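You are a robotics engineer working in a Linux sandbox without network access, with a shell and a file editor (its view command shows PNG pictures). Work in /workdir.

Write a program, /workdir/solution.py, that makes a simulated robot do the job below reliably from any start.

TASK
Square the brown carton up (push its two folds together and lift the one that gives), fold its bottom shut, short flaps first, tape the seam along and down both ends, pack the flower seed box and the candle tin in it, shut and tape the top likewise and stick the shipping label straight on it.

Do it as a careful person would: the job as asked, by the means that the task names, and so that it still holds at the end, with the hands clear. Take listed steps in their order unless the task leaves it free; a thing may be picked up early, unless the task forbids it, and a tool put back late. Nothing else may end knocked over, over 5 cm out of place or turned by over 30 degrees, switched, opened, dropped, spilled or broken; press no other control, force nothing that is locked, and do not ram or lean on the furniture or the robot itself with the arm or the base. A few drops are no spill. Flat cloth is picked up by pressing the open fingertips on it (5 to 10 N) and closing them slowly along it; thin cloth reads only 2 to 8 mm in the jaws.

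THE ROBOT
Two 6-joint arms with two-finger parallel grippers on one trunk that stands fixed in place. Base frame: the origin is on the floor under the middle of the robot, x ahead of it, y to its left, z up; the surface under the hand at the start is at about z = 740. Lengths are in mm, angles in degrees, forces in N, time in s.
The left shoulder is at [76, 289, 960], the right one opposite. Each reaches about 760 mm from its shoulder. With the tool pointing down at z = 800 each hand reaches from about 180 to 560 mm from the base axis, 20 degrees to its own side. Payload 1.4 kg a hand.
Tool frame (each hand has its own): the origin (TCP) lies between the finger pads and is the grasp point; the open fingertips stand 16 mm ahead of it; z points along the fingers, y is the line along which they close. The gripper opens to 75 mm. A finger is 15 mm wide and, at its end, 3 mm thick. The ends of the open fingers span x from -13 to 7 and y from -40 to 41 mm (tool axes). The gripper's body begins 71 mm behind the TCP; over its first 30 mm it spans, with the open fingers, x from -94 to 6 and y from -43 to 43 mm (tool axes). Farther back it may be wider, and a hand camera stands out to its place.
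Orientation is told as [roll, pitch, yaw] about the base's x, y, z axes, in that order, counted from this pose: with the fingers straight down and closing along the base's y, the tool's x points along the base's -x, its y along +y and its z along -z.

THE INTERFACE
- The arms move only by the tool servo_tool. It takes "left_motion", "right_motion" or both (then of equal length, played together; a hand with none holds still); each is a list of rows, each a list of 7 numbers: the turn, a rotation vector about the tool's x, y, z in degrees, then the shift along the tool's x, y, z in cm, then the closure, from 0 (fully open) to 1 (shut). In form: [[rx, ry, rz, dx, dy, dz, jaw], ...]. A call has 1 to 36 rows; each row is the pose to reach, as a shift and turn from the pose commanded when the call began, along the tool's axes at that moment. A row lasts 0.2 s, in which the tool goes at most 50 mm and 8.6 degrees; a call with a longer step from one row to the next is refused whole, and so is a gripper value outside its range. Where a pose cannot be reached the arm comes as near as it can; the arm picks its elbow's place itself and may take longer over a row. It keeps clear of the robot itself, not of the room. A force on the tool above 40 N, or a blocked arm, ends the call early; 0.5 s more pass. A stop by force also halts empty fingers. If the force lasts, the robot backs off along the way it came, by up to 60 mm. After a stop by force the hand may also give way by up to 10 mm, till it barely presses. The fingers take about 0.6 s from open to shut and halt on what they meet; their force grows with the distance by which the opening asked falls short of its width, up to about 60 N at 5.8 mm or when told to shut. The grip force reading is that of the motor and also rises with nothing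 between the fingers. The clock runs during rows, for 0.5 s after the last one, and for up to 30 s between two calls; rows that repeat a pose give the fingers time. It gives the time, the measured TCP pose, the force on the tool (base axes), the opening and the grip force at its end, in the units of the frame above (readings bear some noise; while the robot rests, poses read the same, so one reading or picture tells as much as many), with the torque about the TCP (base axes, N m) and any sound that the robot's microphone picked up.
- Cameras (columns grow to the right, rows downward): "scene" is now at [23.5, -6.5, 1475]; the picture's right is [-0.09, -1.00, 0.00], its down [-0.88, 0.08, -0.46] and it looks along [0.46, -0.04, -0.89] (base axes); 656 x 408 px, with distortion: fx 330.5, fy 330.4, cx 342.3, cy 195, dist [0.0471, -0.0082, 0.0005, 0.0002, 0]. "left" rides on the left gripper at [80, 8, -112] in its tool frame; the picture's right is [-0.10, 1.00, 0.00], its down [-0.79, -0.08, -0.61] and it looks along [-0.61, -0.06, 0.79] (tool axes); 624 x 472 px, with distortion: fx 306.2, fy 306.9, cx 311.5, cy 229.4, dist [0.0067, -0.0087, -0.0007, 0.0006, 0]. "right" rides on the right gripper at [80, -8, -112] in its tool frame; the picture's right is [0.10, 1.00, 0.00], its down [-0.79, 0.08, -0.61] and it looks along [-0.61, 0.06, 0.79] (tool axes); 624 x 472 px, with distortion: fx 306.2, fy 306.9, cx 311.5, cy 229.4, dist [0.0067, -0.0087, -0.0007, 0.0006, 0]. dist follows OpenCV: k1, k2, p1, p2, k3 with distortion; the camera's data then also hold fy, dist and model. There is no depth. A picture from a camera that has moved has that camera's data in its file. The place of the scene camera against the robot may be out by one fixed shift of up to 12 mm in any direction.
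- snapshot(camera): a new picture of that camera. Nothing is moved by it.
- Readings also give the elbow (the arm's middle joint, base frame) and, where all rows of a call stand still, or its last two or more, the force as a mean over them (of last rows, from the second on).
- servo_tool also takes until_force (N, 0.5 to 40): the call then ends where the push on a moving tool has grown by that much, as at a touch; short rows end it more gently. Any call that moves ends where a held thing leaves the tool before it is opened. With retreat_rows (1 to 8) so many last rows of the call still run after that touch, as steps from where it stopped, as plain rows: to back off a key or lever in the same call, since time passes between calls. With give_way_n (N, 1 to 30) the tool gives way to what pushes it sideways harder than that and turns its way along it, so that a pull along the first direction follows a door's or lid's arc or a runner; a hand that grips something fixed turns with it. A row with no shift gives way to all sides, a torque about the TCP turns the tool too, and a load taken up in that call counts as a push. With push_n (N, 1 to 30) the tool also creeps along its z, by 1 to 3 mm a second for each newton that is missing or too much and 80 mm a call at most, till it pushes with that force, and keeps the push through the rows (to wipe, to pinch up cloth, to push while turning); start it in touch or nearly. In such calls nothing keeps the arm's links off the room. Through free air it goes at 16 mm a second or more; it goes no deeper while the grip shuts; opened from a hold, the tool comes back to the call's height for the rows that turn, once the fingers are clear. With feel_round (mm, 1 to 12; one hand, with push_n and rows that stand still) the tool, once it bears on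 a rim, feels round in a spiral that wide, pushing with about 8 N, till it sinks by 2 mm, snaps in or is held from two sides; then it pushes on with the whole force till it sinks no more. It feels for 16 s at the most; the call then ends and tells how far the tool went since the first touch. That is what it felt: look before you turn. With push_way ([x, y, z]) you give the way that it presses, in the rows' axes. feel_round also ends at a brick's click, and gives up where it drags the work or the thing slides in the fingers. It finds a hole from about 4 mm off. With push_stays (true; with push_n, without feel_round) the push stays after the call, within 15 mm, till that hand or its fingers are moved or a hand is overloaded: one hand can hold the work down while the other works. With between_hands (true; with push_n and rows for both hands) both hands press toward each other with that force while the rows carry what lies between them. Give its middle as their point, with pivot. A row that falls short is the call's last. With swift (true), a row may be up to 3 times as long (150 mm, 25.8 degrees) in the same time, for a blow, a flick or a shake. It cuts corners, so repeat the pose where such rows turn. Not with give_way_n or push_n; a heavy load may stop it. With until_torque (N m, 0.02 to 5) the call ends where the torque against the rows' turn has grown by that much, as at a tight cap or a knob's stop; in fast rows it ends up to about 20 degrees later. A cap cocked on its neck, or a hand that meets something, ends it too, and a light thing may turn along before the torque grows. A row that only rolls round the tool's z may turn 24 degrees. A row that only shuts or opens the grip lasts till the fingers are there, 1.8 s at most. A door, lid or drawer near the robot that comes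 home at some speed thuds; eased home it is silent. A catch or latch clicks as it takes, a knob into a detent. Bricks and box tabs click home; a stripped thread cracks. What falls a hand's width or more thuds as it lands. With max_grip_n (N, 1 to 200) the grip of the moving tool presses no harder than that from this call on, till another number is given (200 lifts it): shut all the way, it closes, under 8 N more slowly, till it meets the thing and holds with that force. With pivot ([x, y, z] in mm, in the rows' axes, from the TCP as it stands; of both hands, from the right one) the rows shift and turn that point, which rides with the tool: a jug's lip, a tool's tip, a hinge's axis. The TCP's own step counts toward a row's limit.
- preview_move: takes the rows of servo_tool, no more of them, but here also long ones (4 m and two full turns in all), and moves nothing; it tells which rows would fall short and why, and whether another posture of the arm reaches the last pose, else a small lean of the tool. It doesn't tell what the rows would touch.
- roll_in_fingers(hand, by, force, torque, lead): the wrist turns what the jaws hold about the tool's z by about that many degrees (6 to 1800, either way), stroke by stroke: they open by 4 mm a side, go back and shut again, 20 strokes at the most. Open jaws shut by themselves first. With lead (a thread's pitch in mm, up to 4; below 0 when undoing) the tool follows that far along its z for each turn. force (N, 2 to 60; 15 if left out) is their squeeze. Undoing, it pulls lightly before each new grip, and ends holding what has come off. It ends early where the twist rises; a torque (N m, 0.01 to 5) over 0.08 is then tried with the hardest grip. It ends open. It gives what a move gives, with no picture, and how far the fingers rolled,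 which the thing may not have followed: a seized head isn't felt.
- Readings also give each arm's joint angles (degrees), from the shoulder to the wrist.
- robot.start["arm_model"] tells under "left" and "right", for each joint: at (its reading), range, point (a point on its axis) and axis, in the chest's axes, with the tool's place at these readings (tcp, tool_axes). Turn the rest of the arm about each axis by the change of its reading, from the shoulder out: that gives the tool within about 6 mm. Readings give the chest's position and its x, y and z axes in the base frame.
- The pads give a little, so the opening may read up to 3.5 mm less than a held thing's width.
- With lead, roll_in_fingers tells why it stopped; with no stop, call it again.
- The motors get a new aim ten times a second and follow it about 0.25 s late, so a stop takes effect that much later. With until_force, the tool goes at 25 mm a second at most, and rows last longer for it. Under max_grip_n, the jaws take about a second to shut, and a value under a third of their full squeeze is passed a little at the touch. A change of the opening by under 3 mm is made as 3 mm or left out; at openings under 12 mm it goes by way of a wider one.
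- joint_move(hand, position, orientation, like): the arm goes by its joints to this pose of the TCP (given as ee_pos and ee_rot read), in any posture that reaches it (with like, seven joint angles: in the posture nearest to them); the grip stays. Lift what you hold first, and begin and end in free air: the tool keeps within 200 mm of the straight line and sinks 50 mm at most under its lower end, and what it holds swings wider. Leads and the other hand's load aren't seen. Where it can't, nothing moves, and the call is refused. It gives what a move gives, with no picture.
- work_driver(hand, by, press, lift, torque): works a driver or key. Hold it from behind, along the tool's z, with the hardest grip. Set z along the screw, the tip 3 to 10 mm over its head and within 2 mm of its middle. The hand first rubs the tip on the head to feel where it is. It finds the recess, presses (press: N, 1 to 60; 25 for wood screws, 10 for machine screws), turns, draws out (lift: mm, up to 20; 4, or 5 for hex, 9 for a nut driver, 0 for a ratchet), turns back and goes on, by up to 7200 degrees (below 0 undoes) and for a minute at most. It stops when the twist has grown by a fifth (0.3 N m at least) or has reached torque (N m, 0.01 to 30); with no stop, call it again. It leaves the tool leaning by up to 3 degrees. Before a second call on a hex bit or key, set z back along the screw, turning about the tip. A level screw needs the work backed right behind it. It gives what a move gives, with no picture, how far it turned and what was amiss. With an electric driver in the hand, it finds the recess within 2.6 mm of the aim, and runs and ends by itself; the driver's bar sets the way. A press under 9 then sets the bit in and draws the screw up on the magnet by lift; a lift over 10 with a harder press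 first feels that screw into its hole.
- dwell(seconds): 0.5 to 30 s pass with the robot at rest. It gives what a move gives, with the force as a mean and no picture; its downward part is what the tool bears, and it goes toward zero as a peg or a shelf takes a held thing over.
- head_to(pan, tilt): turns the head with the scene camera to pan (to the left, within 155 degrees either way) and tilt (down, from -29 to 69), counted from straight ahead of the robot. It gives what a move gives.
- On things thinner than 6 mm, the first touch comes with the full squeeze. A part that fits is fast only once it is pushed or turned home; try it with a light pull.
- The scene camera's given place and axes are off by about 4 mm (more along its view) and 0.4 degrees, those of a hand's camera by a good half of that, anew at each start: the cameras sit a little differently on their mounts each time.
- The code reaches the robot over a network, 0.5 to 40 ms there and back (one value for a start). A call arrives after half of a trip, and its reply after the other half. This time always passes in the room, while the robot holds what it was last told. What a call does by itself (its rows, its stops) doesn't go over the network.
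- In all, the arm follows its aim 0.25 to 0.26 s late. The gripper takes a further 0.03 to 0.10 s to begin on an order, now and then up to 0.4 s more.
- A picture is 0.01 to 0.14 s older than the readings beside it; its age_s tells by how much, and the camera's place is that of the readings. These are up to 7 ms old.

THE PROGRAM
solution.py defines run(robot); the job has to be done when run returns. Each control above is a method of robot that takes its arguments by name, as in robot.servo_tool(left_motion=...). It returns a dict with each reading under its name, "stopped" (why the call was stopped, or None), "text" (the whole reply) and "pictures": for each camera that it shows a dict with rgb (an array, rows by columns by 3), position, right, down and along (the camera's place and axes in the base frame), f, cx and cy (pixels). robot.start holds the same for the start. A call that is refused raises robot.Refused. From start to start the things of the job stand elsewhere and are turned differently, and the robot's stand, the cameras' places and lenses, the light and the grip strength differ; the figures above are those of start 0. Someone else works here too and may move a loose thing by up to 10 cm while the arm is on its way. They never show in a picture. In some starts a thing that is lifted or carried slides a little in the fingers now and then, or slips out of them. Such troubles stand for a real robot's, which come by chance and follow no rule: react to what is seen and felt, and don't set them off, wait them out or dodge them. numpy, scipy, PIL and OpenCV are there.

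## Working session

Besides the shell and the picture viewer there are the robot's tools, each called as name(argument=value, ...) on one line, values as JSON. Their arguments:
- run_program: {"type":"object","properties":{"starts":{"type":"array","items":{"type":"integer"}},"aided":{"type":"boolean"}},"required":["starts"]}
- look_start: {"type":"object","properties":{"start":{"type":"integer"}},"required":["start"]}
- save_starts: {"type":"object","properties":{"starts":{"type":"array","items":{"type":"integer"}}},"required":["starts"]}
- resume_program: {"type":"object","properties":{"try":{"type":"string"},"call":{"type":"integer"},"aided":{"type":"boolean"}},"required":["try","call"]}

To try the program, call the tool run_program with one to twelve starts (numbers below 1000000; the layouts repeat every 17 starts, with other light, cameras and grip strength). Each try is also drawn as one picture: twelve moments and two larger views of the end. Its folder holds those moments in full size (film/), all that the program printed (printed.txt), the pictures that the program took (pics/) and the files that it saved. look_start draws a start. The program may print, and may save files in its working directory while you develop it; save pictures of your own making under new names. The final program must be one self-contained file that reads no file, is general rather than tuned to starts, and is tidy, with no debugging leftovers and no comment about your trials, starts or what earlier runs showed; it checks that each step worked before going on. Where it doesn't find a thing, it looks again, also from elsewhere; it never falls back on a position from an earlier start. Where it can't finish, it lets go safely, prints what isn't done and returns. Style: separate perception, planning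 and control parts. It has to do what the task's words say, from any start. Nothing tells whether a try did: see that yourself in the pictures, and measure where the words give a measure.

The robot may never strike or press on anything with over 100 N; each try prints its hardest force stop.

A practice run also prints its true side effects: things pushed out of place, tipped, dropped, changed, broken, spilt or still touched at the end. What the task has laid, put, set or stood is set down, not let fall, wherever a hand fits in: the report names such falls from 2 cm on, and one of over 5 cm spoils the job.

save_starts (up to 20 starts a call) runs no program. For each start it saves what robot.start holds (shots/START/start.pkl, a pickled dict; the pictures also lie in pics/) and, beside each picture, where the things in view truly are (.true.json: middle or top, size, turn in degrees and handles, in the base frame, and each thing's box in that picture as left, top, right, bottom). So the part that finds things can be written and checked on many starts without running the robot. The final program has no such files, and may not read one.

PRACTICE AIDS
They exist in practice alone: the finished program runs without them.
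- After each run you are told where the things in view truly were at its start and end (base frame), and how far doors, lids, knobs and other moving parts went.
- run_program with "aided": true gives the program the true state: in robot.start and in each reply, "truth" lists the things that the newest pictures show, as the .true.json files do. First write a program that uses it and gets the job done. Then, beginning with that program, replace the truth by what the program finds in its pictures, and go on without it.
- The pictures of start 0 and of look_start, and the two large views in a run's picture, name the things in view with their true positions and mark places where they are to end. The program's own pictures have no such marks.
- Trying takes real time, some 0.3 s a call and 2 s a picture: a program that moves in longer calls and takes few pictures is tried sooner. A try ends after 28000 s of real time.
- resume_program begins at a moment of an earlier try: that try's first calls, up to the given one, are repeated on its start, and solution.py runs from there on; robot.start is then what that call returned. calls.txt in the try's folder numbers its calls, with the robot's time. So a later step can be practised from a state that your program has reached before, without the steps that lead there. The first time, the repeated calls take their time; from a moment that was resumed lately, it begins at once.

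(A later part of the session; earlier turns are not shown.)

```bash
cd /workdir; sed -n 1,400p src/e_job.py
```

```text
# ========================================================================================= the job

class Taping:
    """One strip of tape: up the far wall, along the seam and down the near wall, the left hand holding the flaps."""

    def __init__(self, rig, carton, grip, upright, obstacles):
        self.rig, self.carton, self.grip, self.obstacles = rig, carton, grip, obstacles
        self.top, self.near = SHUT_TOP[upright], NEAR_SLOPE
        self.bias = np.zeros(3)
        self.stuck_at = None

    def roller(self):
        return apply(inv(self.carton) @ self.rig.right.pose, self.rig.right.point)

    def roll(self, x, z, slope, push=(0, 0, 0), rows=2):
        """Moves the roller, z counted from the top, and steers it back to the seam; gives the sounds heard."""
        heard = len(self.rig.sounds)
        goal = gun_pose(self.carton, self.grip, x + self.bias[0], self.top + z + self.bias[2], slope, self.bias[1])
        self.rig.move(dict(right=goal), 10, 4, rows, push=dict(right=self.carton[:3, :3] @ vec(*push)))
        self.bias[1] = np.clip(self.bias[1] - 0.7 * self.roller()[1], -25, 25)
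        return self.rig.sounds[heard:]

    def hold(self, x, heading, pitch, lift):
        rig = self.rig
        block = carton_block(self.carton, self.top + lift - 25)
        rig.travel('left', straddle_pose(self.carton, x, self.top + lift, heading, pitch), [*self.obstacles, block], OPENING)
        rig.settle('left', tries=1)
        rig.move(dict(left=straddle_pose(self.carton, x, self.top + 2, heading, pitch)), 8, push=dict(left=-13 * Z))

    def let_go(self, *way):
        self.rig.move(dict(left=shift(0, 0, 6) @ self.rig.left.goal), rows=4, push=dict(left=0 * Z))
        self.rig.move(dict(left=list(way)), 20)

    def start(self):
        block = carton_block(self.carton, self.top + 50)
        self.rig.travel('right', gun_pose(self.carton, self.grip, 150, self.top + 10, 62), [*self.obstacles, block], gentle=True)
        self.rig.settle('right')

    def far_wall(self):
        self.hold(-20, -35, 45, 75)
        self.rig.move(dict(right=gun_pose(self.carton, self.grip, 142, self.top - 50, FAR_SLOPE)), 15)
        self.rig.settle('right')
        self.roll(122, -52, FAR_SLOPE, rows=3)
        self.roll(125, -52, FAR_SLOPE, (-4.5, 0, 0), 4)
        for z in (-42, -32, -22, -12):
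            self.roll(125, z, FAR_SLOPE, (-4.5, 0, 0))
        self.bias[0] = np.clip(self.roller()[0] - 122.5, -12, 12)
        self.roll(127, -10, FAR_SLOPE, rows=4)
        self.roll(127, 16, 74)
        self.roll(102, 16, 72)
        self.roll(102, 9, 72)
        self.roll(102, 9, 72, (0, 0, -5), 4)
        self.bias[2] = np.clip(self.roller()[2] - self.top - 7.5, -6, 6)
        self.stuck_at = 112.0

    def along(self, x, end):
        """Rolls along the top; where no tape is heard to come off for a while, it goes back and presses harder."""
        force = 5.0
        while x > end:
            x = max(x - 12, end)
            slope = np.interp(x, (-76, -56, 56), (self.near + 3, self.near + 5, 72))
            if 'rip' in self.roll(x, 9, slope, (-1, 0, -force)):
                self.stuck_at = x
            elif self.stuck_at - x > 45:
                force += 2
                if force > 11:
                    raise Trouble('the tape does not come off the roll')
                self.roll(x, 18, slope, rows=3)
                x = self.stuck_at = min(self.stuck_at + 12, 102)
                self.roll(x, 18, slope)
                self.roll(x, 9, slope, (0, 0, -force), 4)

    def near_wall(self):
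        self.rig.press(2, left=self.carton[:3, :3] @ vec(-3, 0, -13))
        self.roll(-102, 16, self.near, rows=4)
        for x, z in ((-133, 16), (-133, -14), (-120, -14)):
            self.roll(x, z, self.near)
        self.roll(-123, -14, self.near, (4.5, 0, 0), 4)
        for z in (-24, -34, -44, -54, -60):
            self.roll(-123, z, self.near, (4.5, 0, 0))
        for slope in self.near + np.arange(4, 25, 4):
            if 'snap' in self.roll(-123, -60, slope, (4.5, 0, 0)):
                break
        self.roll(-140, -55, slope, rows=4)
        self.rig.move(dict(right=gun_pose(self.carton, self.grip, -160, self.top + 40, min(slope, 60))), 20)

    def lay(self):
        self.far_wall()
        self.along(102, 56)
        self.let_go(straddle_pose(self.carton, -50, self.top + 50), straddle_pose(self.carton, -20, self.top + 80, y=150))
        self.along(56, -76)
        self.hold(58, -65, 40, 35)
        self.along(-76, -100)
        self.near_wall()
        self.let_go(straddle_pose(self.carton, 30, self.top + 70, -65, 40, 100))


class Job:
    """The steps of the job. Each looks first, acts if it has to, and is called again till it sees its aim reached."""
    HEAD = (-14, 54)
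    STATES = dict(lying=(lying_shape, (85,), (10,), 160), inverted=(standing_shape(False), None, (3, 10, 10, 10), 256),
                  tumbled=(tumbled_shape, (), (), 230), upright=(standing_shape(True), None, (3, 10, 10, 10), 182))

    def __init__(self, robot):
        self.rig = Rig(robot)
        self.items = make_items()
        self.tall = poster_blocks(on_table(640, -150, 0))
        self.feeder = self.gun = self.table = self.places = self.view = None
        self.state, self.carton = 'flat', None
        self.flaps = (0, 0, 0)
        self.holding = {}
        self.squeeze, self.creep = 15.0, 20.0
        self.strips = 0

    def steps(self):
        box, tin = self.items
        return [('look over the table', self.survey), ('calibrate', self.calibrate), ('plan the places', self.plan_places),
                (f'set the {box.name} aside', lambda: self.set_aside(box)), (f'set the {tin.name} aside', lambda: self.set_aside(tin)),
                ('bring the carton within reach', self.fetch), ('calibrate at the work place', self.calibrate),
                ('square the carton up', self.square), ('stand it bottom up', self.invert),
                ('fold the bottom shut', lambda: self.fold_end(False)), ('tape the bottom', lambda: self.tape_end(False)),
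                ('turn the carton over', self.turn_over),
                (f'pack the {box.name}', lambda: self.pack(box)), (f'pack the {tin.name}', lambda: self.pack(tin)),
                ('fold the top shut', lambda: self.fold_end(True)), ('tape the top', lambda: self.tape_end(True)),
                ('stick the label on', self.label)]

    # What is in the way, and looking.

    def carton_blocks(self):
        if self.carton is None:
            return []
        if self.state == 'flat':
            return [Block(self.carton.frame, (-112, -127, 0), (262, 127, 12))]
        height = self.STATES[self.state][3]
        if self.state in ('lying', 'tumbled'):
            half = 115 if self.state == 'lying' else 80
            return [Block(self.carton.frame, (-128, -half, 0), (128, half, height))]
        return [carton_block(self.carton.frame, height - 76 * (1 - sincos(min(self.flaps))[1]))]

    def in_transit(self):
        return [LOW_THINGS, *self.tall, *self.carton_blocks()]

    def fixtures(self):
        return [*self.tall, *feeder_blocks(self.feeder), *gun_blocks(self.gun), *BODY]

    def at_table(self, but=None):
        loose = [item.block() for item in self.items if item is not but and not item.packed]
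        return [*self.fixtures(), *loose]

    def go(self, hand, goal, gap=None, gentle=False):
        """Travels to a pose; the other arm makes way if it has to."""
        try:
            self.rig.travel(hand, goal, self.in_transit(), gap, gentle)
        except OutOfReach:
            self.park(OTHER[hand])
            self.rig.travel(hand, goal, self.in_transit(), gap, gentle)

    def park(self, *hands):
        for hand in sorted(hands or HANDS, key=lambda hand: -self.rig.arm[hand].goal[2, 3]):
            if apart(self.rig.arm[hand].goal, PARK[hand]) > 40:
                self.view = None
                self.rig.travel(hand, PARK[hand], self.in_transit(), gentle=hand in self.holding)

    def overview(self):
        self.park()
        if self.view is None:
            self.view = self.rig.look()
        return self.view

    def find(self, name, finder, least=0.45):
        """Looks for a thing: from the head as it stands, then with the head turned."""
        seen = finder(self.overview())
        if seen.quality < least:
            for head in (self.HEAD, (12, 56), (-35, 52), (-10, 66)):
                self.rig.robot.head_to(pan=head[0], tilt=head[1])
                seen = finder(self.rig.look())
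                if seen.quality >= least:
                    break
            self.rig.robot.head_to(pan=self.HEAD[0], tilt=self.HEAD[1])
            self.view = None
        if seen.quality < least:
            raise Trouble(f'the {name} is not to be seen')
        return seen

    def observe(self, *states):
        """Finds the carton and tells in which of these states it is."""
        fits = {}

        def finder(view):
            for state in states:
                if state == 'flat':
                    fits[state] = find_flat_carton(view)
                    continue
                shape, extra, spread, _ = self.STATES[state]
                yaws = range(-90, 90, 6) if extra is None else range(-42, 43, 6)
                frames = around([self.carton.frame[:3, 3]], 132, 12, yaws)
                fits[state] = search(view, shape, frames, (90, *self.flaps) if extra is None else extra, spread)
            return max(fits.values(), key=lambda seen: seen.quality)

        self.carton = self.find('carton', finder)
        self.state = next(state for state in states if fits[state] is self.carton)
        return self.state

    def confirm(self):
        """With the hands about to touch the carton, checks that it still is where it was seen."""
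        seen, view = self.carton, self.rig.look()
        shape = flat_shape if self.state == 'flat' else lambda: self.STATES[self.state][0](*seen.extra)
        now = refine(view, shape, seen.frame)
        if now.quality < 0.3 or apart(now.frame, seen.frame) > 16:
            raise Trouble('the carton has been moved')

    def approach(self, hand, name, shape, frame, ready, gap):
        """Goes to a pose in a thing's frame and looks at the thing from there; gives the thing's frame."""
        for _ in range(3):
            self.go(hand, frame @ ready, gap)
            self.rig.settle(hand)
            seen = refine(self.rig.look(hand), shape, frame, margin=60)
            if seen.quality < 0.4:
                break
            found = pose(seen.frame[:3, 3], frame[:3, :3]) if shape is tin_shape else seen.frame
            if apart(found, frame) < 18:
                return found
            frame = found
        raise Trouble(f'the {name} has been moved')

    # Getting ready.

    def survey(self):
        self.rig.robot.head_to(pan=self.HEAD[0], tilt=self.HEAD[1])
        self.observe('flat')
        poster = find_poster(self.overview())
        if poster is not None:
            self.tall = poster_blocks(poster)
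        return True

    def calibrate(self):
        rig = self.rig
        self.observe('flat')
        before, views = self.carton.frame, []
        for hand in HANDS:
            for goal in viewing_poses(rig.arm[hand], apply(before, (75, 0, 10)), [*self.in_transit(), *BODY], 5):
                try:
                    rig.travel(hand, goal, self.in_transit(), OPENING)
                except OutOfReach:
                    continue
                rig.come_to_rest()
                views.append(rig.look(hand))
            self.park()
        self.observe('flat')
        if apart(self.carton.frame, before) > 4:
            raise Trouble('the carton has been moved')
        calibration = copy.copy(rig.calibration)
        _, misfit = calibration.add([self.overview(), *views], before)
        if misfit > 1.5:
            raise Trouble('the pictures of the carton do not agree')
        rig.calibration = calibration
        for hand, arm in rig.arm.items():
            offset, _, length = calibration.part(hand)
            arm.calibrate(offset, length)
        self.view.T = calibration.camera(self.view)
        return True

    def plan_places(self):
        self.observe('flat')
        self.feeder = self.find('shipping label', find_feeder).frame
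        self.gun = self.find('tape gun', find_gun).frame
        for item in self.items:
            item.frame = self.find(item.name, item.find).frame
        view = self.overview()
        poster = find_poster(view)
        if poster is not None:
            self.tall = poster_blocks(poster)
        loose = [apply(item.frame, item.shape()['thing'][0]) for item in self.items]
        self.table = TableMap(view, [apply(self.carton.frame, flat_shape()['card'][0]), *loose])
        self.places = Places(self.rig.arm, self.table, self.fixtures(), self.items)
        return True

    # The two things to be packed.

    def best_grip(self, hand, item, frame, leans, rolls):
        grips = item.grips(leans, rolls)
        options = [[frame @ grip, frame @ above(grip)] for grip, _, _ in grips]
        obstacles = [TABLE_TOP, *self.at_table(item), *(self.carton_blocks() if self.state != 'flat' else [])]
        best, ease = best_of(self.rig.arm[hand], options, [0.05 * lean + 0.3 * abs(roll) for _, lean, roll in grips], OPENING, obstacles)
        return grips[best][0], ease

    def pick(self, hand, item, grip):
        rig = self.rig
        item.frame = self.approach(hand, item.name, item.shape, item.frame, above(grip), OPENING)
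        rig.move({hand: shift(0, 0, 28) @ item.frame @ grip}, 15)
        rig.settle(hand, tries=1)
        rig.move({hand: item.frame @ grip}, 10)
        if abs(rig.grip(hand, item.force) - item.size[1] + 1.5) > 6:
            raise Trouble(f'the {item.name} is not between the fingers')
        self.holding[hand] = item, grip
        rig.arm[hand].carry(carried_balls(grip, item.balls()))
        rig.move({hand: shift(0, 0, 100) @ item.frame @ grip}, 15)

    def release(self, hand, gap):
        self.rig.jaws(hand, gap, 5)
        self.rig.arm[hand].carry()
        del self.holding[hand]

    def free_spot(self, hand, item, grip):
        """A frame at the left of the table where this grip can set the thing down and the left hand take it again."""
        others = [other.frame[:3, 3] for other in self.items if other is not item and not other.packed]
        spots = [vec(x, y, TABLE) for x in range(240, 541, 20) for y in np.arange(self.places.busy_to + 25, 420, 20)]
        spots = [p for p in spots if all(math.dist(p, other) > 110 for other in others)]
        spots = sorted(spots, key=lambda p: 0.1 * math.dist(p[:2], (360, 220)) - min(self.table.room(p[None])[0], 60))[:40]
        frames = np.array([on_table(p[0], p[1], yaw) for p in spots for yaw in range(-180, 180, 20)])
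        obstacles, balls = [TABLE_TOP, *self.at_table(item)], hand_balls(OPENING)
        down = comfort(self.rig.arm[hand], frames @ grip, balls, obstacles)
        again = np.max([comfort(self.rig.left, frames @ g, balls, obstacles) for g, _, _ in item.grips([item.lean], [0])[::3 if len(item.headings) > 2 else 1]], 0)
        room = np.minimum(self.table.room(frames[:, :3, 3]), 60)
        return frames[np.argmax(2 * np.minimum(down, 10) + 2 * np.minimum(again, 10) + 0.5 * room - 0.002 * np.arange(len(frames)))]

    def put_down(self, hand):
        rig = self.rig
        item, grip = self.holding[hand]
        spot = self.free_spot(hand, item, grip)
        self.go(hand, shift(0, 0, 90) @ spot @ grip, gentle=True)
        rig.move({hand: shift(0, 0, 15) @ spot @ grip}, 15)
        rig.settle(hand)
        rig.move({hand: shift(0, 0, -1) @ spot @ grip}, 5)
        self.release(hand, OPENING)
        item.frame = spot
        rig.move({hand: shift(0, 0, 80) @ spot @ grip}, 20)

    def move_item(self, item):
        choices = {hand: self.best_grip(hand, item, item.frame, range(0, 51, 10), (0, -10, 10, -20, 20)) for hand in HANDS}
        hand = 'left' if choices['left'][1] > min(choices['right'][1], 4) - 1 else 'right'
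        self.pick(hand, item, choices[hand][0])
        self.put_down(hand)

    def set_aside(self, item):
        item.frame = self.find(item.name, item.find).frame
        if item.frame[1, 3] > self.places.busy_to and self.best_grip('left', item, item.frame, [item.lean], [0])[1] > 5:
            return True
        self.move_item(item)
        return False

    def pack(self, item):
        rig = self.rig
        self.observe('upright')
        if item.packed:
            seen = item.find(self.overview())
            inside = seen.frame is None or np.all(np.abs(apply(inv(self.carton.frame), seen.frame[:3, 3])[:2]) < (125, 100))
            item.packed = inside or seen.quality < 0.5
            return item.packed
        if not self.relocate(self.places.top_across):
            return False
        item.frame = self.find(item.name, item.find).frame
        grip, ease = self.best_grip('left', item, item.frame, [item.lean], [0])
        if ease < 2:
            self.move_item(item)
            return False
        self.pick('left', item, grip)
        way = [reach_in(facing(self.carton.frame, -90), *point) for point in item.way]
        self.go('left', way[0], gentle=True)
        rig.settle('left')
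        self.confirm()
        for goal in way[1:]:
            rig.move(dict(left=goal), 10, 3)
            if np.linalg.norm(rig.left.lag) > 14:
                raise Trouble(f'the {item.name} does not go in')
        self.release('left', item.size[1] + 7)
        item.packed = True
        rig.move(dict(left=way[-2::-1]), 12, 3)
        return False

    # From a flat carton to a tube that stands bottom up.

    def ready_to_square(self):
        frame = self.carton.frame
        room = comfort(self.rig.right, lift_pose(frame, 275, 0), hand_balls(7), self.at_table())
        return apart(frame, self.places.flat, 200) < (32 if room > 1 else 12)

    def fetch(self):
        """Drags the flat carton to its place with a fingertip of each hand."""
        rig = self.rig
        self.observe('flat')
        start, goal = self.carton.frame, self.places.flat
        if self.ready_to_square():
            return True
        spots = dict(left=[(-50, 0), (-70, -50), (-85, -100)], right=[(200, 0), (220, 50), (235, 100)])
        styles = list(product(range(3), (65, 58, 50)))
        ease = {hand: np.array([comfort(arm, np.array([drag_pose(arm, frame, spots[hand][i], z, pitch) for frame in (start, goal) for z in (8, 60)]),
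                                        hand_balls(0), self.at_table()).min() for i, pitch in styles]).reshape(3, 3)
                for hand, arm in rig.arm.items()}
        worth = {hand: np.minimum(e, 8) - (0, 1, 3) for hand, e in ease.items()}
        i = int(np.argmax(sum(w.max(1) for w in worth.values()) - (0, 0.5, 1)))

        def at(frame, z):
            return {hand: drag_pose(arm, frame, spots[hand][i], z, (65, 58, 50)[worth[hand][i].argmax()]) for hand, arm in rig.arm.items()}

        for hand in HANDS:
            self.go(hand, at(start, 60)[hand], 0)
        rig.move(at(start, 22), 15)
        rig.settle(*HANDS)
        self.confirm()
```

```bash
cd /workdir; sed -n 400,744p src/e_job.py
```

```text
        self.confirm()
        rig.move(at(start, 8), rows=4, push=dict(left=-4 * Z, right=-4 * Z))
        extra = min(12 / np.linalg.norm(goal[:3, 3] - start[:3, 3]), 1.2)
        way = [at(frame, 8) for frame in line(start, blend(start, goal, 1 + extra), 10, 2.5)]
        rig.play({hand: [poses[hand] for poses in way] for hand in HANDS})
        rig.press(2, left=0 * Z, right=0 * Z)
        self.carton.frame = goal
        rig.move(at(goal, 70), 20)
        return False

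    def square(self):
        """Pushes the two folds together, lifts the one that gives and bends the tube past square, as it springs back."""
        rig = self.rig
        if self.observe('flat', 'lying') == 'lying':
            corner, flat = self.carton.extra[0], self.carton.frame @ spin(-90)
            if corner > 80:
                return True
        elif not self.fetch():
            return False
        else:
            corner, flat = 0.0, self.carton.frame
        styles = list(product((45, 38, 52), (0, 12, 24, -12), (0, -15, -30)))
        options = [[stop_pose(flat, u, z, style) for u, z in ((-125, 60), (-113, 1), (-150, 3))] for style in styles]
        costs = [0.1 * abs(tilt - 45) + 0.05 * abs(heading) + 0.05 * abs(v) for tilt, heading, v in styles]
        style = styles[best_of(rig.left, options, costs, 0, self.at_table())[0]]
        along = flat[:3, 0]

        def stop(u, z):
            return stop_pose(flat, u, z, style)

        def begin(out):
            return arc_pose(flat, corner - 8, 150, out) if corner else lift_pose(flat, 267 + out / 4, 2 * out - 28)

        self.go('left', stop(-128, 60), 0)
        self.go('right', begin(45), 7)
        rig.move(dict(left=stop(-121, 10), right=begin(20)), 15)
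        rig.settle(*HANDS)
        self.confirm()
        rig.move(dict(left=stop(-121, 1), right=begin(20 if corner else 13.5)), 3, push=dict(left=-1 * Z, right=-1 * Z))
        if not corner:
            rig.move(dict(left=stop(-113, 1), right=lift_pose(flat, 264, -1)), rows=6,
                     push=dict(left=6 * along - 2 * Z, right=-6 * along - 2 * Z))
            rig.move(dict(left=stop(-113, 1), right=lift_pose(flat, 264, 10)), rows=4,
                     push=dict(left=self.squeeze * along - 3 * Z, right=-self.squeeze * along))
            self.squeeze = min(self.squeeze + 4, 27)
        for angle, force in ((12, 12), (25, 6), (45, 3), (70, 1), (90, 0)):
            if angle > corner:
                rig.move(dict(left=stop(-113, 1), right=arc_pose(flat, angle, np.interp(angle, (45, 90), (150, 143)))), 10,
                         push=dict(left=force * along - 4 * Z, right=-force * along))
        rig.move(dict(right=arc_pose(flat, 95, 141, 6)), rows=3, push=dict(right=-4 * Z))
        rig.move(dict(left=stop(-113, 2)), push=dict(left=0 * Z))
        rig.move(dict(left=stop(-150, 3)), 8)
        rig.move(dict(left=[stop(-190, 90), stop(-260, 150)]), 25)
        for angle in (110, 125, 137):
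            rig.move(dict(right=arc_pose(flat, angle, 143)), 8, push=dict(right=-4 * Z if angle < 120 else -3 * Z))
        rig.dwell(17)
        rig.move(dict(right=[arc_pose(flat, angle, 143) for angle in (130, 115, 100, 90)]), 10, push=dict(right=-1 * Z))
        rig.move(dict(right=[arc_pose(flat, 80, 170), lift_pose(flat, 200, 200)]), 10, push=dict(right=0 * Z))
        self.state, self.carton.frame = 'lying', flat @ spin(90)
        return False

    def tip_up(self, goal, far, height):
        """Pinches the upper flap and tips the carton onto its far end; the flap stays in the hand."""
        rig = self.rig
        tipping = Tipping(self.carton.frame, goal, far, height)
        self.go('right', tipping.before(100, 55), 45)
        rig.move(dict(right=tipping.before(96, 7)))
        rig.settle('right')
        self.confirm()
        rig.move(dict(right=[tipping.before(55, 7), tipping.at(0)]), 15)
        if not 1.5 < rig.grip('right', 15) < 7:
            raise Trouble('the flap is not between the fingers')
        rig.play(dict(right=[tipping.at(share) for share in np.linspace(0, 1, 25)[1:]]))

    def leave_flap(self, hand):
        self.rig.jaws(hand, 25)
        self.rig.move({hand: shift(0, 0, 15) @ self.rig.arm[hand].goal @ shift(0, 0, -35)}, 20)

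    def invert(self):
        if self.observe('lying', 'inverted') == 'inverted':
            return True
        self.tip_up(self.places.bottom_across @ spin(90), LONG_TIP, SHORT + CARD / 2)
        self.state, self.carton.frame = 'inverted', self.places.bottom_across
        self.leave_flap('right')
        return False

    # Shutting an end.

    def relocate(self, place):
        """Tells whether the carton is at a place; if not, takes it there by a standing flap."""
        rig, start = self.rig, self.carton.frame
        if apart(start, facing(place, yaw_of(start))) < 22:
            return True
        turn = wrap(yaw_of(place) - yaw_of(start), 180)
        goals = [pose(place[:3, 3], start[:3, :3] @ rz(a)) for a in (turn, turn - math.copysign(180, turn)) if abs(a) < 120]
        choices = list(product(goals, flap_grips(self.state == 'upright')))
        options = [[start @ grip @ shift(0, 0, -55)] + [blend(start, goal, s) @ grip for s in np.linspace(0, 1, 7)]
                   + [goal @ grip @ shift(0, 0, -50)] for goal, grip in choices]
        best = {hand: best_of(arm, options, np.zeros(len(options)), 35, [*self.tall, *BODY], 20) for hand, arm in rig.arm.items()}
        hand = max(HANDS, key=lambda hand: best[hand][1])
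        goal, grip = choices[best[hand][0]]
        self.go(hand, start @ grip @ shift(0, 0, -55), 35)
        rig.settle(hand)
        self.confirm()
        rig.move({hand: start @ grip}, 15)
        if not 1.5 < rig.grip(hand, 15) < 7:
            raise Trouble('the flap is not between the fingers')
        rig.play({hand: [frame @ grip for frame in line(start, goal, 10, 4.5)]})
        self.carton.frame = goal
        self.leave_flap(hand)
        return False

    def fold(self, short, upright):
        """Folds two facing flaps at once and holds them a while, as the creases set slowly."""
        rig = self.rig
        fold = Folding(self.carton.frame, short, upright)
        R, force = fold.frame[:3, :3], 4.0 if short else 6.0
        for hand in HANDS[::-1]:
            self.go(hand, fold.ready(hand), fold.gap(0))
        rig.settle(*HANDS, tries=1)
        self.confirm()
        rig.move({hand: fold.at(hand, -12) for hand in HANDS})
        rig.settle(*HANDS)
        marks = [a for a in (-12, 0, 10, 20, 35, 50, 65, 90, 115, 140) if a < fold.end - 8] + [fold.end]
        for begin, end in zip(marks, marks[1:]):
            angles = np.linspace(begin, end, int((end - begin) / 5) + 1)[1:]
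            push = {hand: R @ (vec(0, -side, -0.3) * force if end == 10 else rx(side * (end - begin)) @ R.T @ rig.arm[hand].push)
                    for hand, side in SIDE.items()}
            rig.play({hand: [fold.at(hand, a) for a in angles] for hand in HANDS}, {hand: fold.gap(angles) for hand in HANDS}, push)
            if end > 0 and rig.insist(*HANDS, most=force + 4) > 14:
                break
        else:
            rig.dwell(self.creep if short else 6)
        back = np.linspace(end, min(end, max(end / 2, 70)) - 5, 9)[1:]
        rig.play({hand: [fold.at(hand, a) for a in back] for hand in HANDS}, push=dict(left=0 * Z, right=0 * Z))
        rig.move({hand: fold.ready(hand) for hand in HANDS}, 20)
        return end == fold.end

    def fold_end(self, upright):
        self.observe('upright' if upright else 'inverted')
        across, along = (self.places.top_across, self.places.top_along) if upright else (self.places.bottom_across, self.places.bottom_along)
        if self.flaps[1]:
            return min(self.carton.extra[2:]) > 25
        if not self.flaps[0]:
            if self.relocate(across) and self.fold(True, upright):
                self.flaps = (88, 0, 0)
        elif self.relocate(along):
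            self.flaps = (88, 50, 50) if self.fold(False, upright) else (0, 0, 0)
            self.strips = 0
        return False

    def take_gun(self):
        rig = self.rig
        self.gun = self.find('tape gun', find_gun).frame
        self.gun = self.approach('right', 'tape gun', gun_shape, self.gun, shift(0, 0, 80) @ GUN_GRIP, 55)
        rig.move(dict(right=shift(0, 0, 25) @ self.gun @ GUN_GRIP), 15)
        rig.settle('right', tries=1)
        rig.move(dict(right=self.gun @ GUN_GRIP), 10)
        rig.settle('right', tries=1)
        if not 12 < rig.grip('right', 200) < 28:
            raise Trouble('the tape gun is not between the fingers')
        self.holding['right'] = None, GUN_GRIP
        back = inv(GUN_GRIP)
        rig.right.carry(carried_balls(GUN_GRIP, GUN_BALLS), (*apply(back, (20, -5, 28)), 4.3), apply(back, ROLLER))
        rig.move(dict(right=shift(0, 0, 110) @ self.gun @ GUN_GRIP), 15)

    def put_gun_back(self):
        rig = self.rig
        goal = self.gun @ self.holding['right'][1]
        self.go('right', shift(0, 0, 90) @ goal, gentle=True)
        rig.move(dict(right=shift(0, 0, 15) @ goal), 15)
        rig.settle('right')
        rig.move(dict(right=shift(0, 0, -1) @ goal), 4)
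        rig.right.carry()
        rig.move(dict(right=goal), rows=2)
        self.release('right', 45)
        rig.move(dict(right=shift(0, 0, 80) @ goal), 20)

    def taped(self, upright):
        """Whether the flaps are seen to be shut, with tape along the seam and down the near wall."""
        carton, top, view = facing(self.carton.frame, 0), SHUT_TOP[upright], self.overview()
        seam = np.array([(x, y, top) for x in range(-100, 101, 10) for y in (-10, 10)], float)
        end = np.array([(-LONG / 2 - 2, y, top - z) for z in range(8, 30, 4) for y in (-10, 0, 10)], float)
        shares = [tape_share(view, apply(carton, p), apply(carton, np.vstack([p + 48 * Y, p - 48 * Y]))) for p in (seam, end)]
        return min(self.carton.extra[2:]) > 72 and shares[0] > 0.8 and shares[1] > 0.5

    def tape_end(self, upright):
        self.observe('upright' if upright else 'inverted')
        if self.strips and self.taped(upright):
            return True
        if self.strips > 2:
            raise Trouble('the tape does not hold')
        self.take_gun()
        taping = Taping(self.rig, facing(self.carton.frame, 0), GUN_GRIP, upright, [LOW_THINGS, *self.tall])
        taping.start()
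        self.confirm()
        self.strips += 1
        taping.lay()
        self.flaps = (88, 90, 90)
        self.put_gun_back()
        return False

    # Turning the carton over.

    def tumble(self):
        """Lifts the carton between two pads by one end, so that it swings onto the other."""
        rig, carton = self.rig, facing(self.carton.frame, 0)

        def at(*where):
            return {hand: tumble_pose(carton, hand, *where) for hand in HANDS}

        for hand in HANDS[::-1]:
            self.go(hand, at(-88, 195, 55, 18)[hand], OPENING)
        rig.move(at(-88, 115, 35, 12), 15)
        rig.settle(*HANDS)
        self.confirm()
        rig.move(at(-88, 115, 35, -2), rows=3)
        rig.move(at(-88, 115, 35), rows=4, push={hand: -4 * side * carton[:3, 1] for hand, side in SIDE.items()})
        for where in TUMBLE:
            rig.move(at(*where), 8, 3)
        rig.move(at(25, 198, 80, 3), rows=4, push=dict(left=0 * Z, right=0 * Z))
        rig.move(at(25, 205, 80, 15), 10)
        self.state, self.carton.frame = 'tumbled', carton @ shift(35, 0, 0)
        rig.move(at(15, 260, 70, 30), 20)

    def turn_over(self):
        self.flaps = (0, 0, 0) if self.state == 'upright' else self.flaps
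        state = self.observe(*dict(inverted=('inverted',), tumbled=('tumbled', 'inverted'), upright=('upright', 'tumbled'))[self.state])
        if state == 'inverted':
            self.tumble()
        elif state == 'tumbled':
            middle, place = self.places.bottom_along, self.places.top_across
            self.tip_up(middle, CLOSED_END, LONG + CARD / 2)
            grip = inv(middle) @ self.rig.right.goal
            self.state, self.carton.frame = 'upright', place
            self.rig.play(dict(right=[frame @ grip for frame in line(middle, place, 10, 4.5)]))
            self.leave_flap('right')
        return state == 'upright'

    # The label.

    def label(self):
        rig = self.rig
        self.observe('upright')
        carton, top = facing(self.carton.frame, 0), SHUT_TOP[True]
        stuck = search(self.overview(), label_shape(top), [carton @ shift(x, y, 0) for x in range(-40, 41, 10) for y in range(-50, 51, 10)])
        if stuck.quality > 0.5:
            return True
        self.feeder = self.find('shipping label', find_feeder).frame
        choices = list(product(HANDS, (1, -1)))

        def target(hand):
            return carton @ shift(0, 30 * SIDE[hand], top)

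        def ease(hand, camera):
            edge, over = self.feeder @ shift(-57, 0, FEEDER_TOP), target(hand) @ shift(-49, 0, 0)
            poses = [label_pose(frame, x, z, pitch, camera) for frame, x, z, pitch in
                     ((edge, -35, 30, 34), (edge, 0, 4, 27), (edge, -50, 130, 30), (over, 0, 80, 30), (over, -35, 17, 30))]
            return comfort(rig.arm[hand], np.array(poses), hand_balls(26), [TABLE_TOP, *self.tall, *self.carton_blocks(), *BODY]).min()

        hand, camera = max(choices, key=lambda choice: min(ease(*choice), 8) + SIDE[choice[0]] * 0.5)
        other = OTHER[hand]
        self.feeder = self.approach(hand, 'shipping label', feeder_shape, self.feeder, label_pose(BASE, -90, FEEDER_TOP + 75, 45, camera), 26)
        edge = self.feeder @ shift(-57, 0, FEEDER_TOP)
        rig.move({hand: [label_pose(edge, -35, 30, 34, camera), label_pose(edge, -24, 6, 30, camera)]}, 20)
        rig.settle(hand)
        rig.move({hand: label_pose(edge, 0, 4, 27, camera)}, 8)
        rig.grip(hand, 15)
        rig.move({hand: [label_pose(edge, x, z, 30, camera) for x, z in ((-5, 10), (-15, 20), (-30, 40), (-45, 70), (-50, 130))]}, 6)
        rig.arm[hand].carry(np.array([(0, 0, 60, 45.0)]))
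        over = target(hand) @ shift(-49, 0, 0)
        self.go(hand, label_pose(over, 0, 95, 30, camera), gentle=True)
        rig.settle(hand)
        self.confirm()
        rig.move({hand: label_pose(over, 0, 17, 30, camera)}, 6)
        rig.arm[hand].carry()

        def dab(x, y, z):
            return fingertip(target(hand), (x, y, z), dipped(70 * SIDE[hand], 62))

        def press(x, y):
            rig.move({other: [dab(x, y, 20), dab(x, y, 0)]}, 10)
            rig.press(**{other: -5 * Z})

        def lift():
            rig.press(2, **{other: 0 * Z})
            rig.move({other: shift(0, 0, 20) @ rig.arm[other].goal}, 12)

        rig.travel(other, dab(35, 0, 40), self.in_transit(), 0)
        rig.settle(other)
        press(35, 0)
        rig.jaws(hand, 14)
        rig.move({hand: [label_pose(over, x, z, 30, camera) for x, z in ((-10, 16), (-20, 15), (-35, 18), (-45, 60))]}, 5)
        self.park(hand)
        for x, y in ((10, 0), (-15, 0), (-42, 22), (-42, -22), (45, -22), (45, 22)):
            lift()
            press(x, y)
        lift()
        return False

    # Getting out of trouble.

    def withdraw(self):
        """Lifts the hands clear of the work and sets down what they hold."""
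        rig = self.rig
        for hand, arm in rig.arm.items():
            if hand in self.holding and (arm.width < 8 or not arm.gripping):
                self.release(hand, OPENING)
            if apart(arm.pose, PARK[hand]) > 60:
                arm.goal, arm.push = arm.pose, np.zeros(3)
                rig.move({hand: arm.pose}, rows=4, gaps=None if hand in self.holding else {hand: max(arm.gap, min(arm.width + 12, OPENING))})
                rig.move({hand: shift(0, 0, 50) @ arm.goal @ shift(0, 0, -30)}, 15)
        for hand, (item, _) in list(self.holding.items()):
            self.put_down(hand) if item else self.put_gun_back()
        self.view = None
        self.park()

    def attempt(self, step):
        troubles = 0
        for _ in range(9):
            try:
                if step():
                    return True
            except Trouble as trouble:
                print('trouble:', trouble)
                troubles += 1
                for _ in range(3):
                    try:
                        self.withdraw()
                        break
                    except Trouble as more:
                        print('trouble:', more)
                if troubles > 4:
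                    break
        return False


def run(robot):
    job = Job(robot)
    steps = job.steps()
    for i, (_, step) in enumerate(steps):
        if not job.attempt(step):
            print('not done:', '; '.join(name for name, _ in steps[i:]))
            return
    print('done')
```

```bash
cd /workdir; grep -h " add " runs/06[1-3]_start*/log.txt | cut -c1-220; grep -h "approach\|find tape" runs/06[3-6]_start0/log.txt runs/063_start15/log.txt | cut -c1-160; cat dev/off.py; cat dev/x_gun.py; ls runs | tail -12
```

```text
51 67s add [375.4 -42.5 -65.8] 0.27 L [-1.6  0.4  0.9 -0.5 -1.7 -2.6] [1.1 3.4 1.2] 0.1 R [-1.9  0.3  0.1 -0.9 -3.5  1. ] [1.  2.6 5.4] 0.7
170 227s add [ 418.7 -277.8   91.7] 1.13 L [-1.5  1.6 -0.8  0.9 -1.6 -2.7] [1.  3.1 0. ] -1.9 R [-0.9  0.6 -0.2 -0.7 -3.6  1.9] [0.8 2.7 4.9] 0.2
53 69s add [375.4 -42.5 -65.9] 0.3 L [-1.6  0.4  0.9 -0.6 -1.7 -2.6] [1.1 3.4 1.3] -0.0 R [-1.8  0.3  0.1 -0.9 -3.5  1.1] [0.3 2.6 5.5] 0.5
125 171s add [ 416.7 -130.5  -87.5] 0.72 L [-1.4  0.8  0.4 -0.2 -1.7 -2.5] [0.8 3.4 0.1] -0.8 R [-1.7  0.7 -0.3 -0.6 -3.6  1. ] [1.2 2.9 4.9] 0.5
53 76s add [ 378.8 -170.9  -89.8] 0.39 L [-0.6  0.7  0.4 -1.  -2.3 -1.7] [ 2.5  2.  -2.8] -1.2 R [-2.3  0.1 -0.1  1.9 -2.   3.6] [-1.   2.   4.8] 2.5
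183 246s add [426.1 -97.4 -78.1] 0.33 L [-0.7  0.4  0.9 -1.3 -2.3 -1.9] [ 2.4  1.9 -3.5] -1.4 R [-2.3  0.8 -0.2  1.4 -2.1  3.7] [-0.9  2.2  4. ] -0.3
52 68s add [375.4 -42.  -65.8] 0.27 L [-1.6  0.4  0.9 -0.5 -1.7 -2.6] [1.1 3.5 1.4] -0.2 R [-1.8  0.2  0.1 -0.9 -3.5  1. ] [0.6 2.7 5.5] 0.6
240 282s add [ 412.6 -117.5  -94.2] 0.51 L [-1.4  0.6  0.7 -0.4 -1.7 -2.2] [0.7 3.6 0.1] -0.7 R [-1.8  0.7 -0.5 -0.4 -3.7  0.7] [0.7 2.9 4.1] 1.4
53 76s find tape gun [ 352.9 -527.2   16.4] [] q0.60
56 93s approach left flower seed box [248.  -18.  101.6]
86 124s approach left candle tin [320.7  85.5   8.3]
440 532s find tape gun [ 352.7 -527.1   16.5] [] q0.63
449 542s approach right tape gun [ 343.9 -529.2   15.9]
683 743s approach left flower seed box [362.6 221.6   0.1]
715 773s approach left flower seed box [414.2 227.6  -8.4]
749 810s approach left flower seed box [356.2 227.9  79.5]
788 857s approach left candle tin [259.  184.    1.3]
843 915s approach left candle tin [369.3 225.9   5.5]
894 971s approach left candle tin [364.8 225.3   5.5]
937 1012s approach left candle tin [400.7 223.8   6.7]
988 1067s approach left candle tin [366.1 222.5   6.8]
682 741s approach left flower seed box [362.4 221.5   0.2]
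723 785s approach left candle tin [259.  183.2   5.2]
869 957s find tape gun [ 361.5 -530.6   18.2] [] q0.64
878 968s approach right tape gun [ 351.9 -533.3   17.9]
1000 1074s find tape gun [ 360.2 -533.1   19.1] [] q0.63
1009 1084s approach right tape gun [ 350.6 -536.1   19.1]
1149 1197s find tape gun [ 366.5 -540.1   22.3] [] q0.63
1158 1206s approach right tape gun [ 356.9 -542.8   21.8]
1178 1226s find tape gun [ 507.4 -567.4   -1.5] [] q0.62
1187 1233s approach right tape gun [ 495.1 -575.    -1.5]
870 957s find tape gun [ 360.7 -531.1   18.1] [] q0.64
879 968s approach right tape gun [ 351.3 -534.4   17.8]
1053 1103s approach left shipping label [520.6 142.4 -25.1]
52 68s find tape gun [ 466.8 -527.5  -11. ] [] q0.63
473 558s find tape gun [ 466.1 -527.8  -10.8] [] q0.64
480 564s approach right tape gun [ 457.5 -532.5   -9.9]
500 580s find tape gun [ 454.1 -561.3    8.7] [] q0.64
509 586s approach right tape gun [ 446.8 -566.7    9.8]
649 702s find tape gun [ 461.4 -565.9    9.8] [] q0.65
658 708s approach right tape gun [ 453.6 -572.2   10.6]
import pickle, json, glob, sys, os, time
for f in sorted(glob.glob('/workdir/src/[a-e]_*.py')): exec(compile(open(f).read(), f, 'exec'))
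exec(open('/workdir/dev/model.py').read())
np.set_printoptions(precision=1,suppress=True,linewidth=170)
M={h:ArmModel(MODEL[h],vec(0.1,0,960.1)) for h in HANDS}
_b=open('/workdir/dev/base.py').read(); exec(_b[_b.index('def loadpic'):])
def draw(v,items,zoom=1,box=None):
    im=cv2.resize(v.rgb,None,fx=zoom,fy=zoom,interpolation=cv2.INTER_CUBIC)
    for layers,frame in items:
        for kind,solids in layers.items():
            m=np.zeros(im.shape[:2],np.uint8)
            for s in solids: cv2.fillConvexPoly(m,cv2.convexHull((((v.project(apply(frame,s))+.5)*zoom-.5)*16).astype(np.int32)),1,shift=4)
            im[(m-cv2.erode(m,np.ones((3,3),np.uint8),borderValue=1))>0]=dict(card=(255,0,0),thing=(0,0,255),green=(255,255,0)).get(kind,(255,0,255))
    if box is not None: im=im[int(box[1]*zoom):int(box[3]*zoom),int(box[0]*zoom):int(box[2]*zoom)]
    return im.copy()
def crop(v,layers,frame,size=330,pad=12):
    p=v.project(apply(frame,np.vstack([s for ss in layers.values() for s in ss]))); c=(p.min(0)+p.max(0))/2; r=np.ptp(p,axis=0).max()/2+pad
    lo=np.maximum(c-r,0); return draw(v,[(layers,frame)],size/2/r,(*lo,*(lo+2*r)))

PICS = []
def peek(rig, tag):
    v = rig.look('right'); r = rig.robot.last
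    t = [t for t in r.get('truth') or [] if 'gun' in t['name']]
    log('peek', tag, t[0] if t and not PICS else '')
    PICS.append((tag, v.rgb, v.K, v.dist, v.T, rig.right.pose, t)); pickle.dump(PICS, open('gun.pkl', 'wb'))
def after(cls, name, get):
    f = getattr(cls, name)
    def g(self, *a, **k):
        r = f(self, *a, **k); rig = get(self)
        if rig.right.gripping and rig.right.width > 15: peek(rig, name)
        return r
    setattr(cls, name, g)
after(Rig, 'grip', lambda s: s); after(Job, 'take_gun', lambda s: s.rig)
for n in ('start', 'far_wall', 'near_wall'): after(Taping, n, lambda s: s.rig)
058_start15
059_start15
060_start15
061_start15
062_start15
063_start0
063_start15
064_start0
065_start0
066_start0
067_start0
068_start15
```

```bash
cd /workdir; grep -n "pic \|approach right tape\|roll 122" runs/063_start0/log.txt | sed -n '/44[0-9] /,$p' | head -5 | cut -c1-150; ls runs/063_start0/pics | grep scene | tail -5;  ls runs/063_start15/pics | grep scene | tail -8; ls runs/066_start0/pics runs/065_start0/pics | grep scene | tail -22 | tr '\n' ' '; cat dev/show.py; sed -n '/def loadpic/,$p' dev/base.py
```

```text
111:440 532s    pic BB=52 RB=88 w=89 c[428, -25, 866] y-180 t90
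117:449 542s approach right tape gun [ 343.9 -529.2   15.9]
119:472 564s    pic BB=52 FB=53 LB=88 RB=88 w=89 c[428, -25, 866] y-180 t90
121:490 579s roll 122 -52 [129.   1. -50.] 
161:611 666s    pic BB=90 RB=90 w=89 c[428, -25, 866] y-180 t90
472_scene.png
505_scene.json
505_scene.png
647_scene.json
647_scene.png
564_scene.json
564_scene.png
685_scene.json
685_scene.png
715_scene.json
715_scene.png
858_scene.json
858_scene.png
863_scene.json 863_scene.png 876_scene.json 876_scene.png 883_scene.json 883_scene.png 917_scene.json 917_scene.png 947_scene.json 947_scene.png 1102_scene.json 1102_scene.png 1126_scene.json 1126_scene.png 1133_scene.json 1133_scene.png 922_scene.json 922_scene.png 923_scene.json 923_scene.png 958_scene.json 958_scene.png #!/usr/bin/env python3
"""show.py out cols scale files... ; hand pictures are turned upright; file:x0,y0,x1,y1 crops"""
import sys, cv2, numpy as np, os
out, cols, sc = sys.argv[1], int(sys.argv[2]), float(sys.argv[3])
ims = []
for f in sys.argv[4:]:
    crop = None
    if ':' in f:
        f, c = f.split(':'); crop = list(map(int, c.split(',')))
    im = cv2.imread(f)
    if ('_left' in f or '_right' in f) and not os.environ.get('RAW'): im = im[::-1, ::-1].copy()
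    if crop: im = im[crop[1]:crop[3], crop[0]:crop[2]]
    im = cv2.resize(im, None, fx=sc, fy=sc, interpolation=cv2.INTER_CUBIC if sc > 1 else cv2.INTER_AREA)
    cv2.putText(im, os.path.basename(f)[:-4], (3, 14), 0, 0.5, (0, 255, 255), 1)
    ims.append(im)
h = max(i.shape[0] for i in ims); w = max(i.shape[1] for i in ims)
ims = [cv2.copyMakeBorder(i, 0, h - i.shape[0], 0, w - i.shape[1], 0) for i in ims]
while len(ims) % cols: ims.append(np.zeros_like(ims[0]))
cv2.imwrite(out, np.vstack([np.hstack(ims[i:i + cols]) for i in range(0, len(ims), cols)]))
def loadpic(f):
    d=json.load(open(f[:-4]+'.json')); d['rgb']=cv2.imread(f)[:,:,::-1]; return d
def sheet(ims,cols,out,sc=1):
    ims=[cv2.resize(i,None,fx=sc,fy=sc,interpolation=cv2.INTER_AREA if sc<1 else cv2.INTER_CUBIC) for i in ims]
    h = max(i.shape[0] for i in ims); w = max(i.shape[1] for i in ims)
    ims = [cv2.copyMakeBorder(i, 0, h - i.shape[0], 0, w - i.shape[1], 0) for i in ims]
    while len(ims) % cols: ims.append(np.zeros_like(ims[0]))
    cv2.imwrite(out, np.vstack([np.hstack(ims[i:i + cols]) for i in range(0, len(ims), cols)])[:,:,::-1])
def plot(series,title='',w=400,h=280,line=False,equal=False):
    im=np.full((h,w,3),255,np.uint8)
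    X=np.concatenate([np.ravel(s[0]) for s in series]);Y=np.concatenate([np.ravel(s[1]) for s in series])
    x0,x1,y0,y1=X.min(),X.max()+1e-9,Y.min(),Y.max()+1e-9
    if equal:
        k=max((x1-x0)/(w-50),(y1-y0)/(h-40)); x1=x0+k*(w-50); y1=y0+k*(h-40)
    f=lambda x,y:(int(40+(x-x0)/(x1-x0)*(w-50)),int(h-20-(y-y0)/(y1-y0)*(h-40)))
    cv2.line(im,f(x0,0),f(x1,0),(200,200,200));cv2.line(im,f(0,y0),f(0,y1),(200,200,200))
    cols=[(220,0,0),(0,150,0),(0,0,220),(200,120,0),(150,0,150),(0,150,150),(0,0,0)]
    for i,(x,y) in enumerate(series):
        p=[f(a,b) for a,b in zip(x,y)]
        for a in p: cv2.circle(im,a,2,cols[i%7],-1)
        if line: cv2.polylines(im,[np.array(p)],False,cols[i%7])
    for t,p in ((f'{y1:.3g}',(0,22)),(f'{y0:.3g}',(0,h-22)),(f'{x0:.3g}',(35,h-5)),(f'{x1:.3g}',(w-45,h-5)),(title,(w//3,12))): cv2.putText(im,t,p,0,.4,(0,0,0))
    return im
def topdown(v,z=745,x=(100,900),y=(-850,500),k=2.0,grid=True):
    Y,X=np.meshgrid(np.arange(y[1],y[0],-k),np.arange(x[1],x[0],-k))
    p=v.project(np.stack([X,Y,0*X+z],-1)).astype(np.float32)
    im=cv2.remap(v.rgb,p[...,0],p[...,1],cv2.INTER_CUBIC)
    if grid:
        for a in range(int(np.ceil(x[0]/100))*100,int(x[1]),100):
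            for b in range(int(np.ceil(y[0]/100))*100,int(y[1]),100): cv2.circle(im,(int((y[1]-b)/k),int((x[1]-a)/k)),1,(255,0,0) if b==0 or a==400 else (255,255,255),-1)
    return im
```

```bash
cd /workdir; for r in 063_start0 063_start15 065_start0 066_start0; do echo $r $(ls runs/$r/pics | grep "scene.png" | sed 's/_scene.png//' | tr '\n' ' '); done; grep -n "pic " runs/063_start15/log.txt | tail -6 | cut -c1-60; grep -n "pic " runs/066_start0/log.txt | cut -c1-60
```

```text
063_start0 000 007 063 096 130 144 158 208 220 262 267 281 290 303 310 388 393 406 413 472 505 647
063_start15 000 007 062 077 092 102 116 130 144 158 172 179 193 202 216 266 278 320 325 339 348 361 368 422 427 440 447 506 533 564 685 715 858
065_start0 1049 1079 1199 1228 1258 1374 723 724 746 761 787 802 809 858 863 876 883 917 947
066_start0 1102 1126 1133 922 923 958
115:473 558s    pic BB=53 RB=87 w=90 c[420, -33, 866] y-180 
125:500 580s    pic BB=53 RB=87 w=90 c[420, -33, 866] y-180 
131:530 611s    pic BB=53 FB=53 LB=87 RB=87 w=90 c[420, -33,
169:649 702s    pic BB=53 RB=87 w=90 c[421, -33, 866] y-180 
177:679 733s    pic BB=53 FB=53 LB=87 RB=87 w=90 c[421, -33,
219:820 837s    pic BB=90 RB=90 w=90 c[421, -32, 866] y-180 
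2:870 957s    pic FT=52 RT=88 w=89
11:905 990s    pic BB=90 BT=51 FB=90 FT=52 LB=90 LT=88 RT=88
61:1048 1094s    pic FT=90 RT=90 w=89 c[457, -202, 792] y-16
81:1072 1126s    pic BB=90 BT=90 FT=90 LT=90 RT=90 w=89
87:1079 1134s    pic FT=90 RT=90 w=89 c[457, -202, 792] y-16
```

```bash
cd /workdir; python3 dev/show.py tmp/o.png 2 2.6 runs/063_start0/pics/505_scene.png:230,60,470,260 runs/063_start15/pics/564_scene.png:230,60,470,260 runs/063_start15/pics/715_scene.png:230,60,470,260 runs/066_start0/pics/958_scene.png:230,60,470,260
```

```text
(no output)
```

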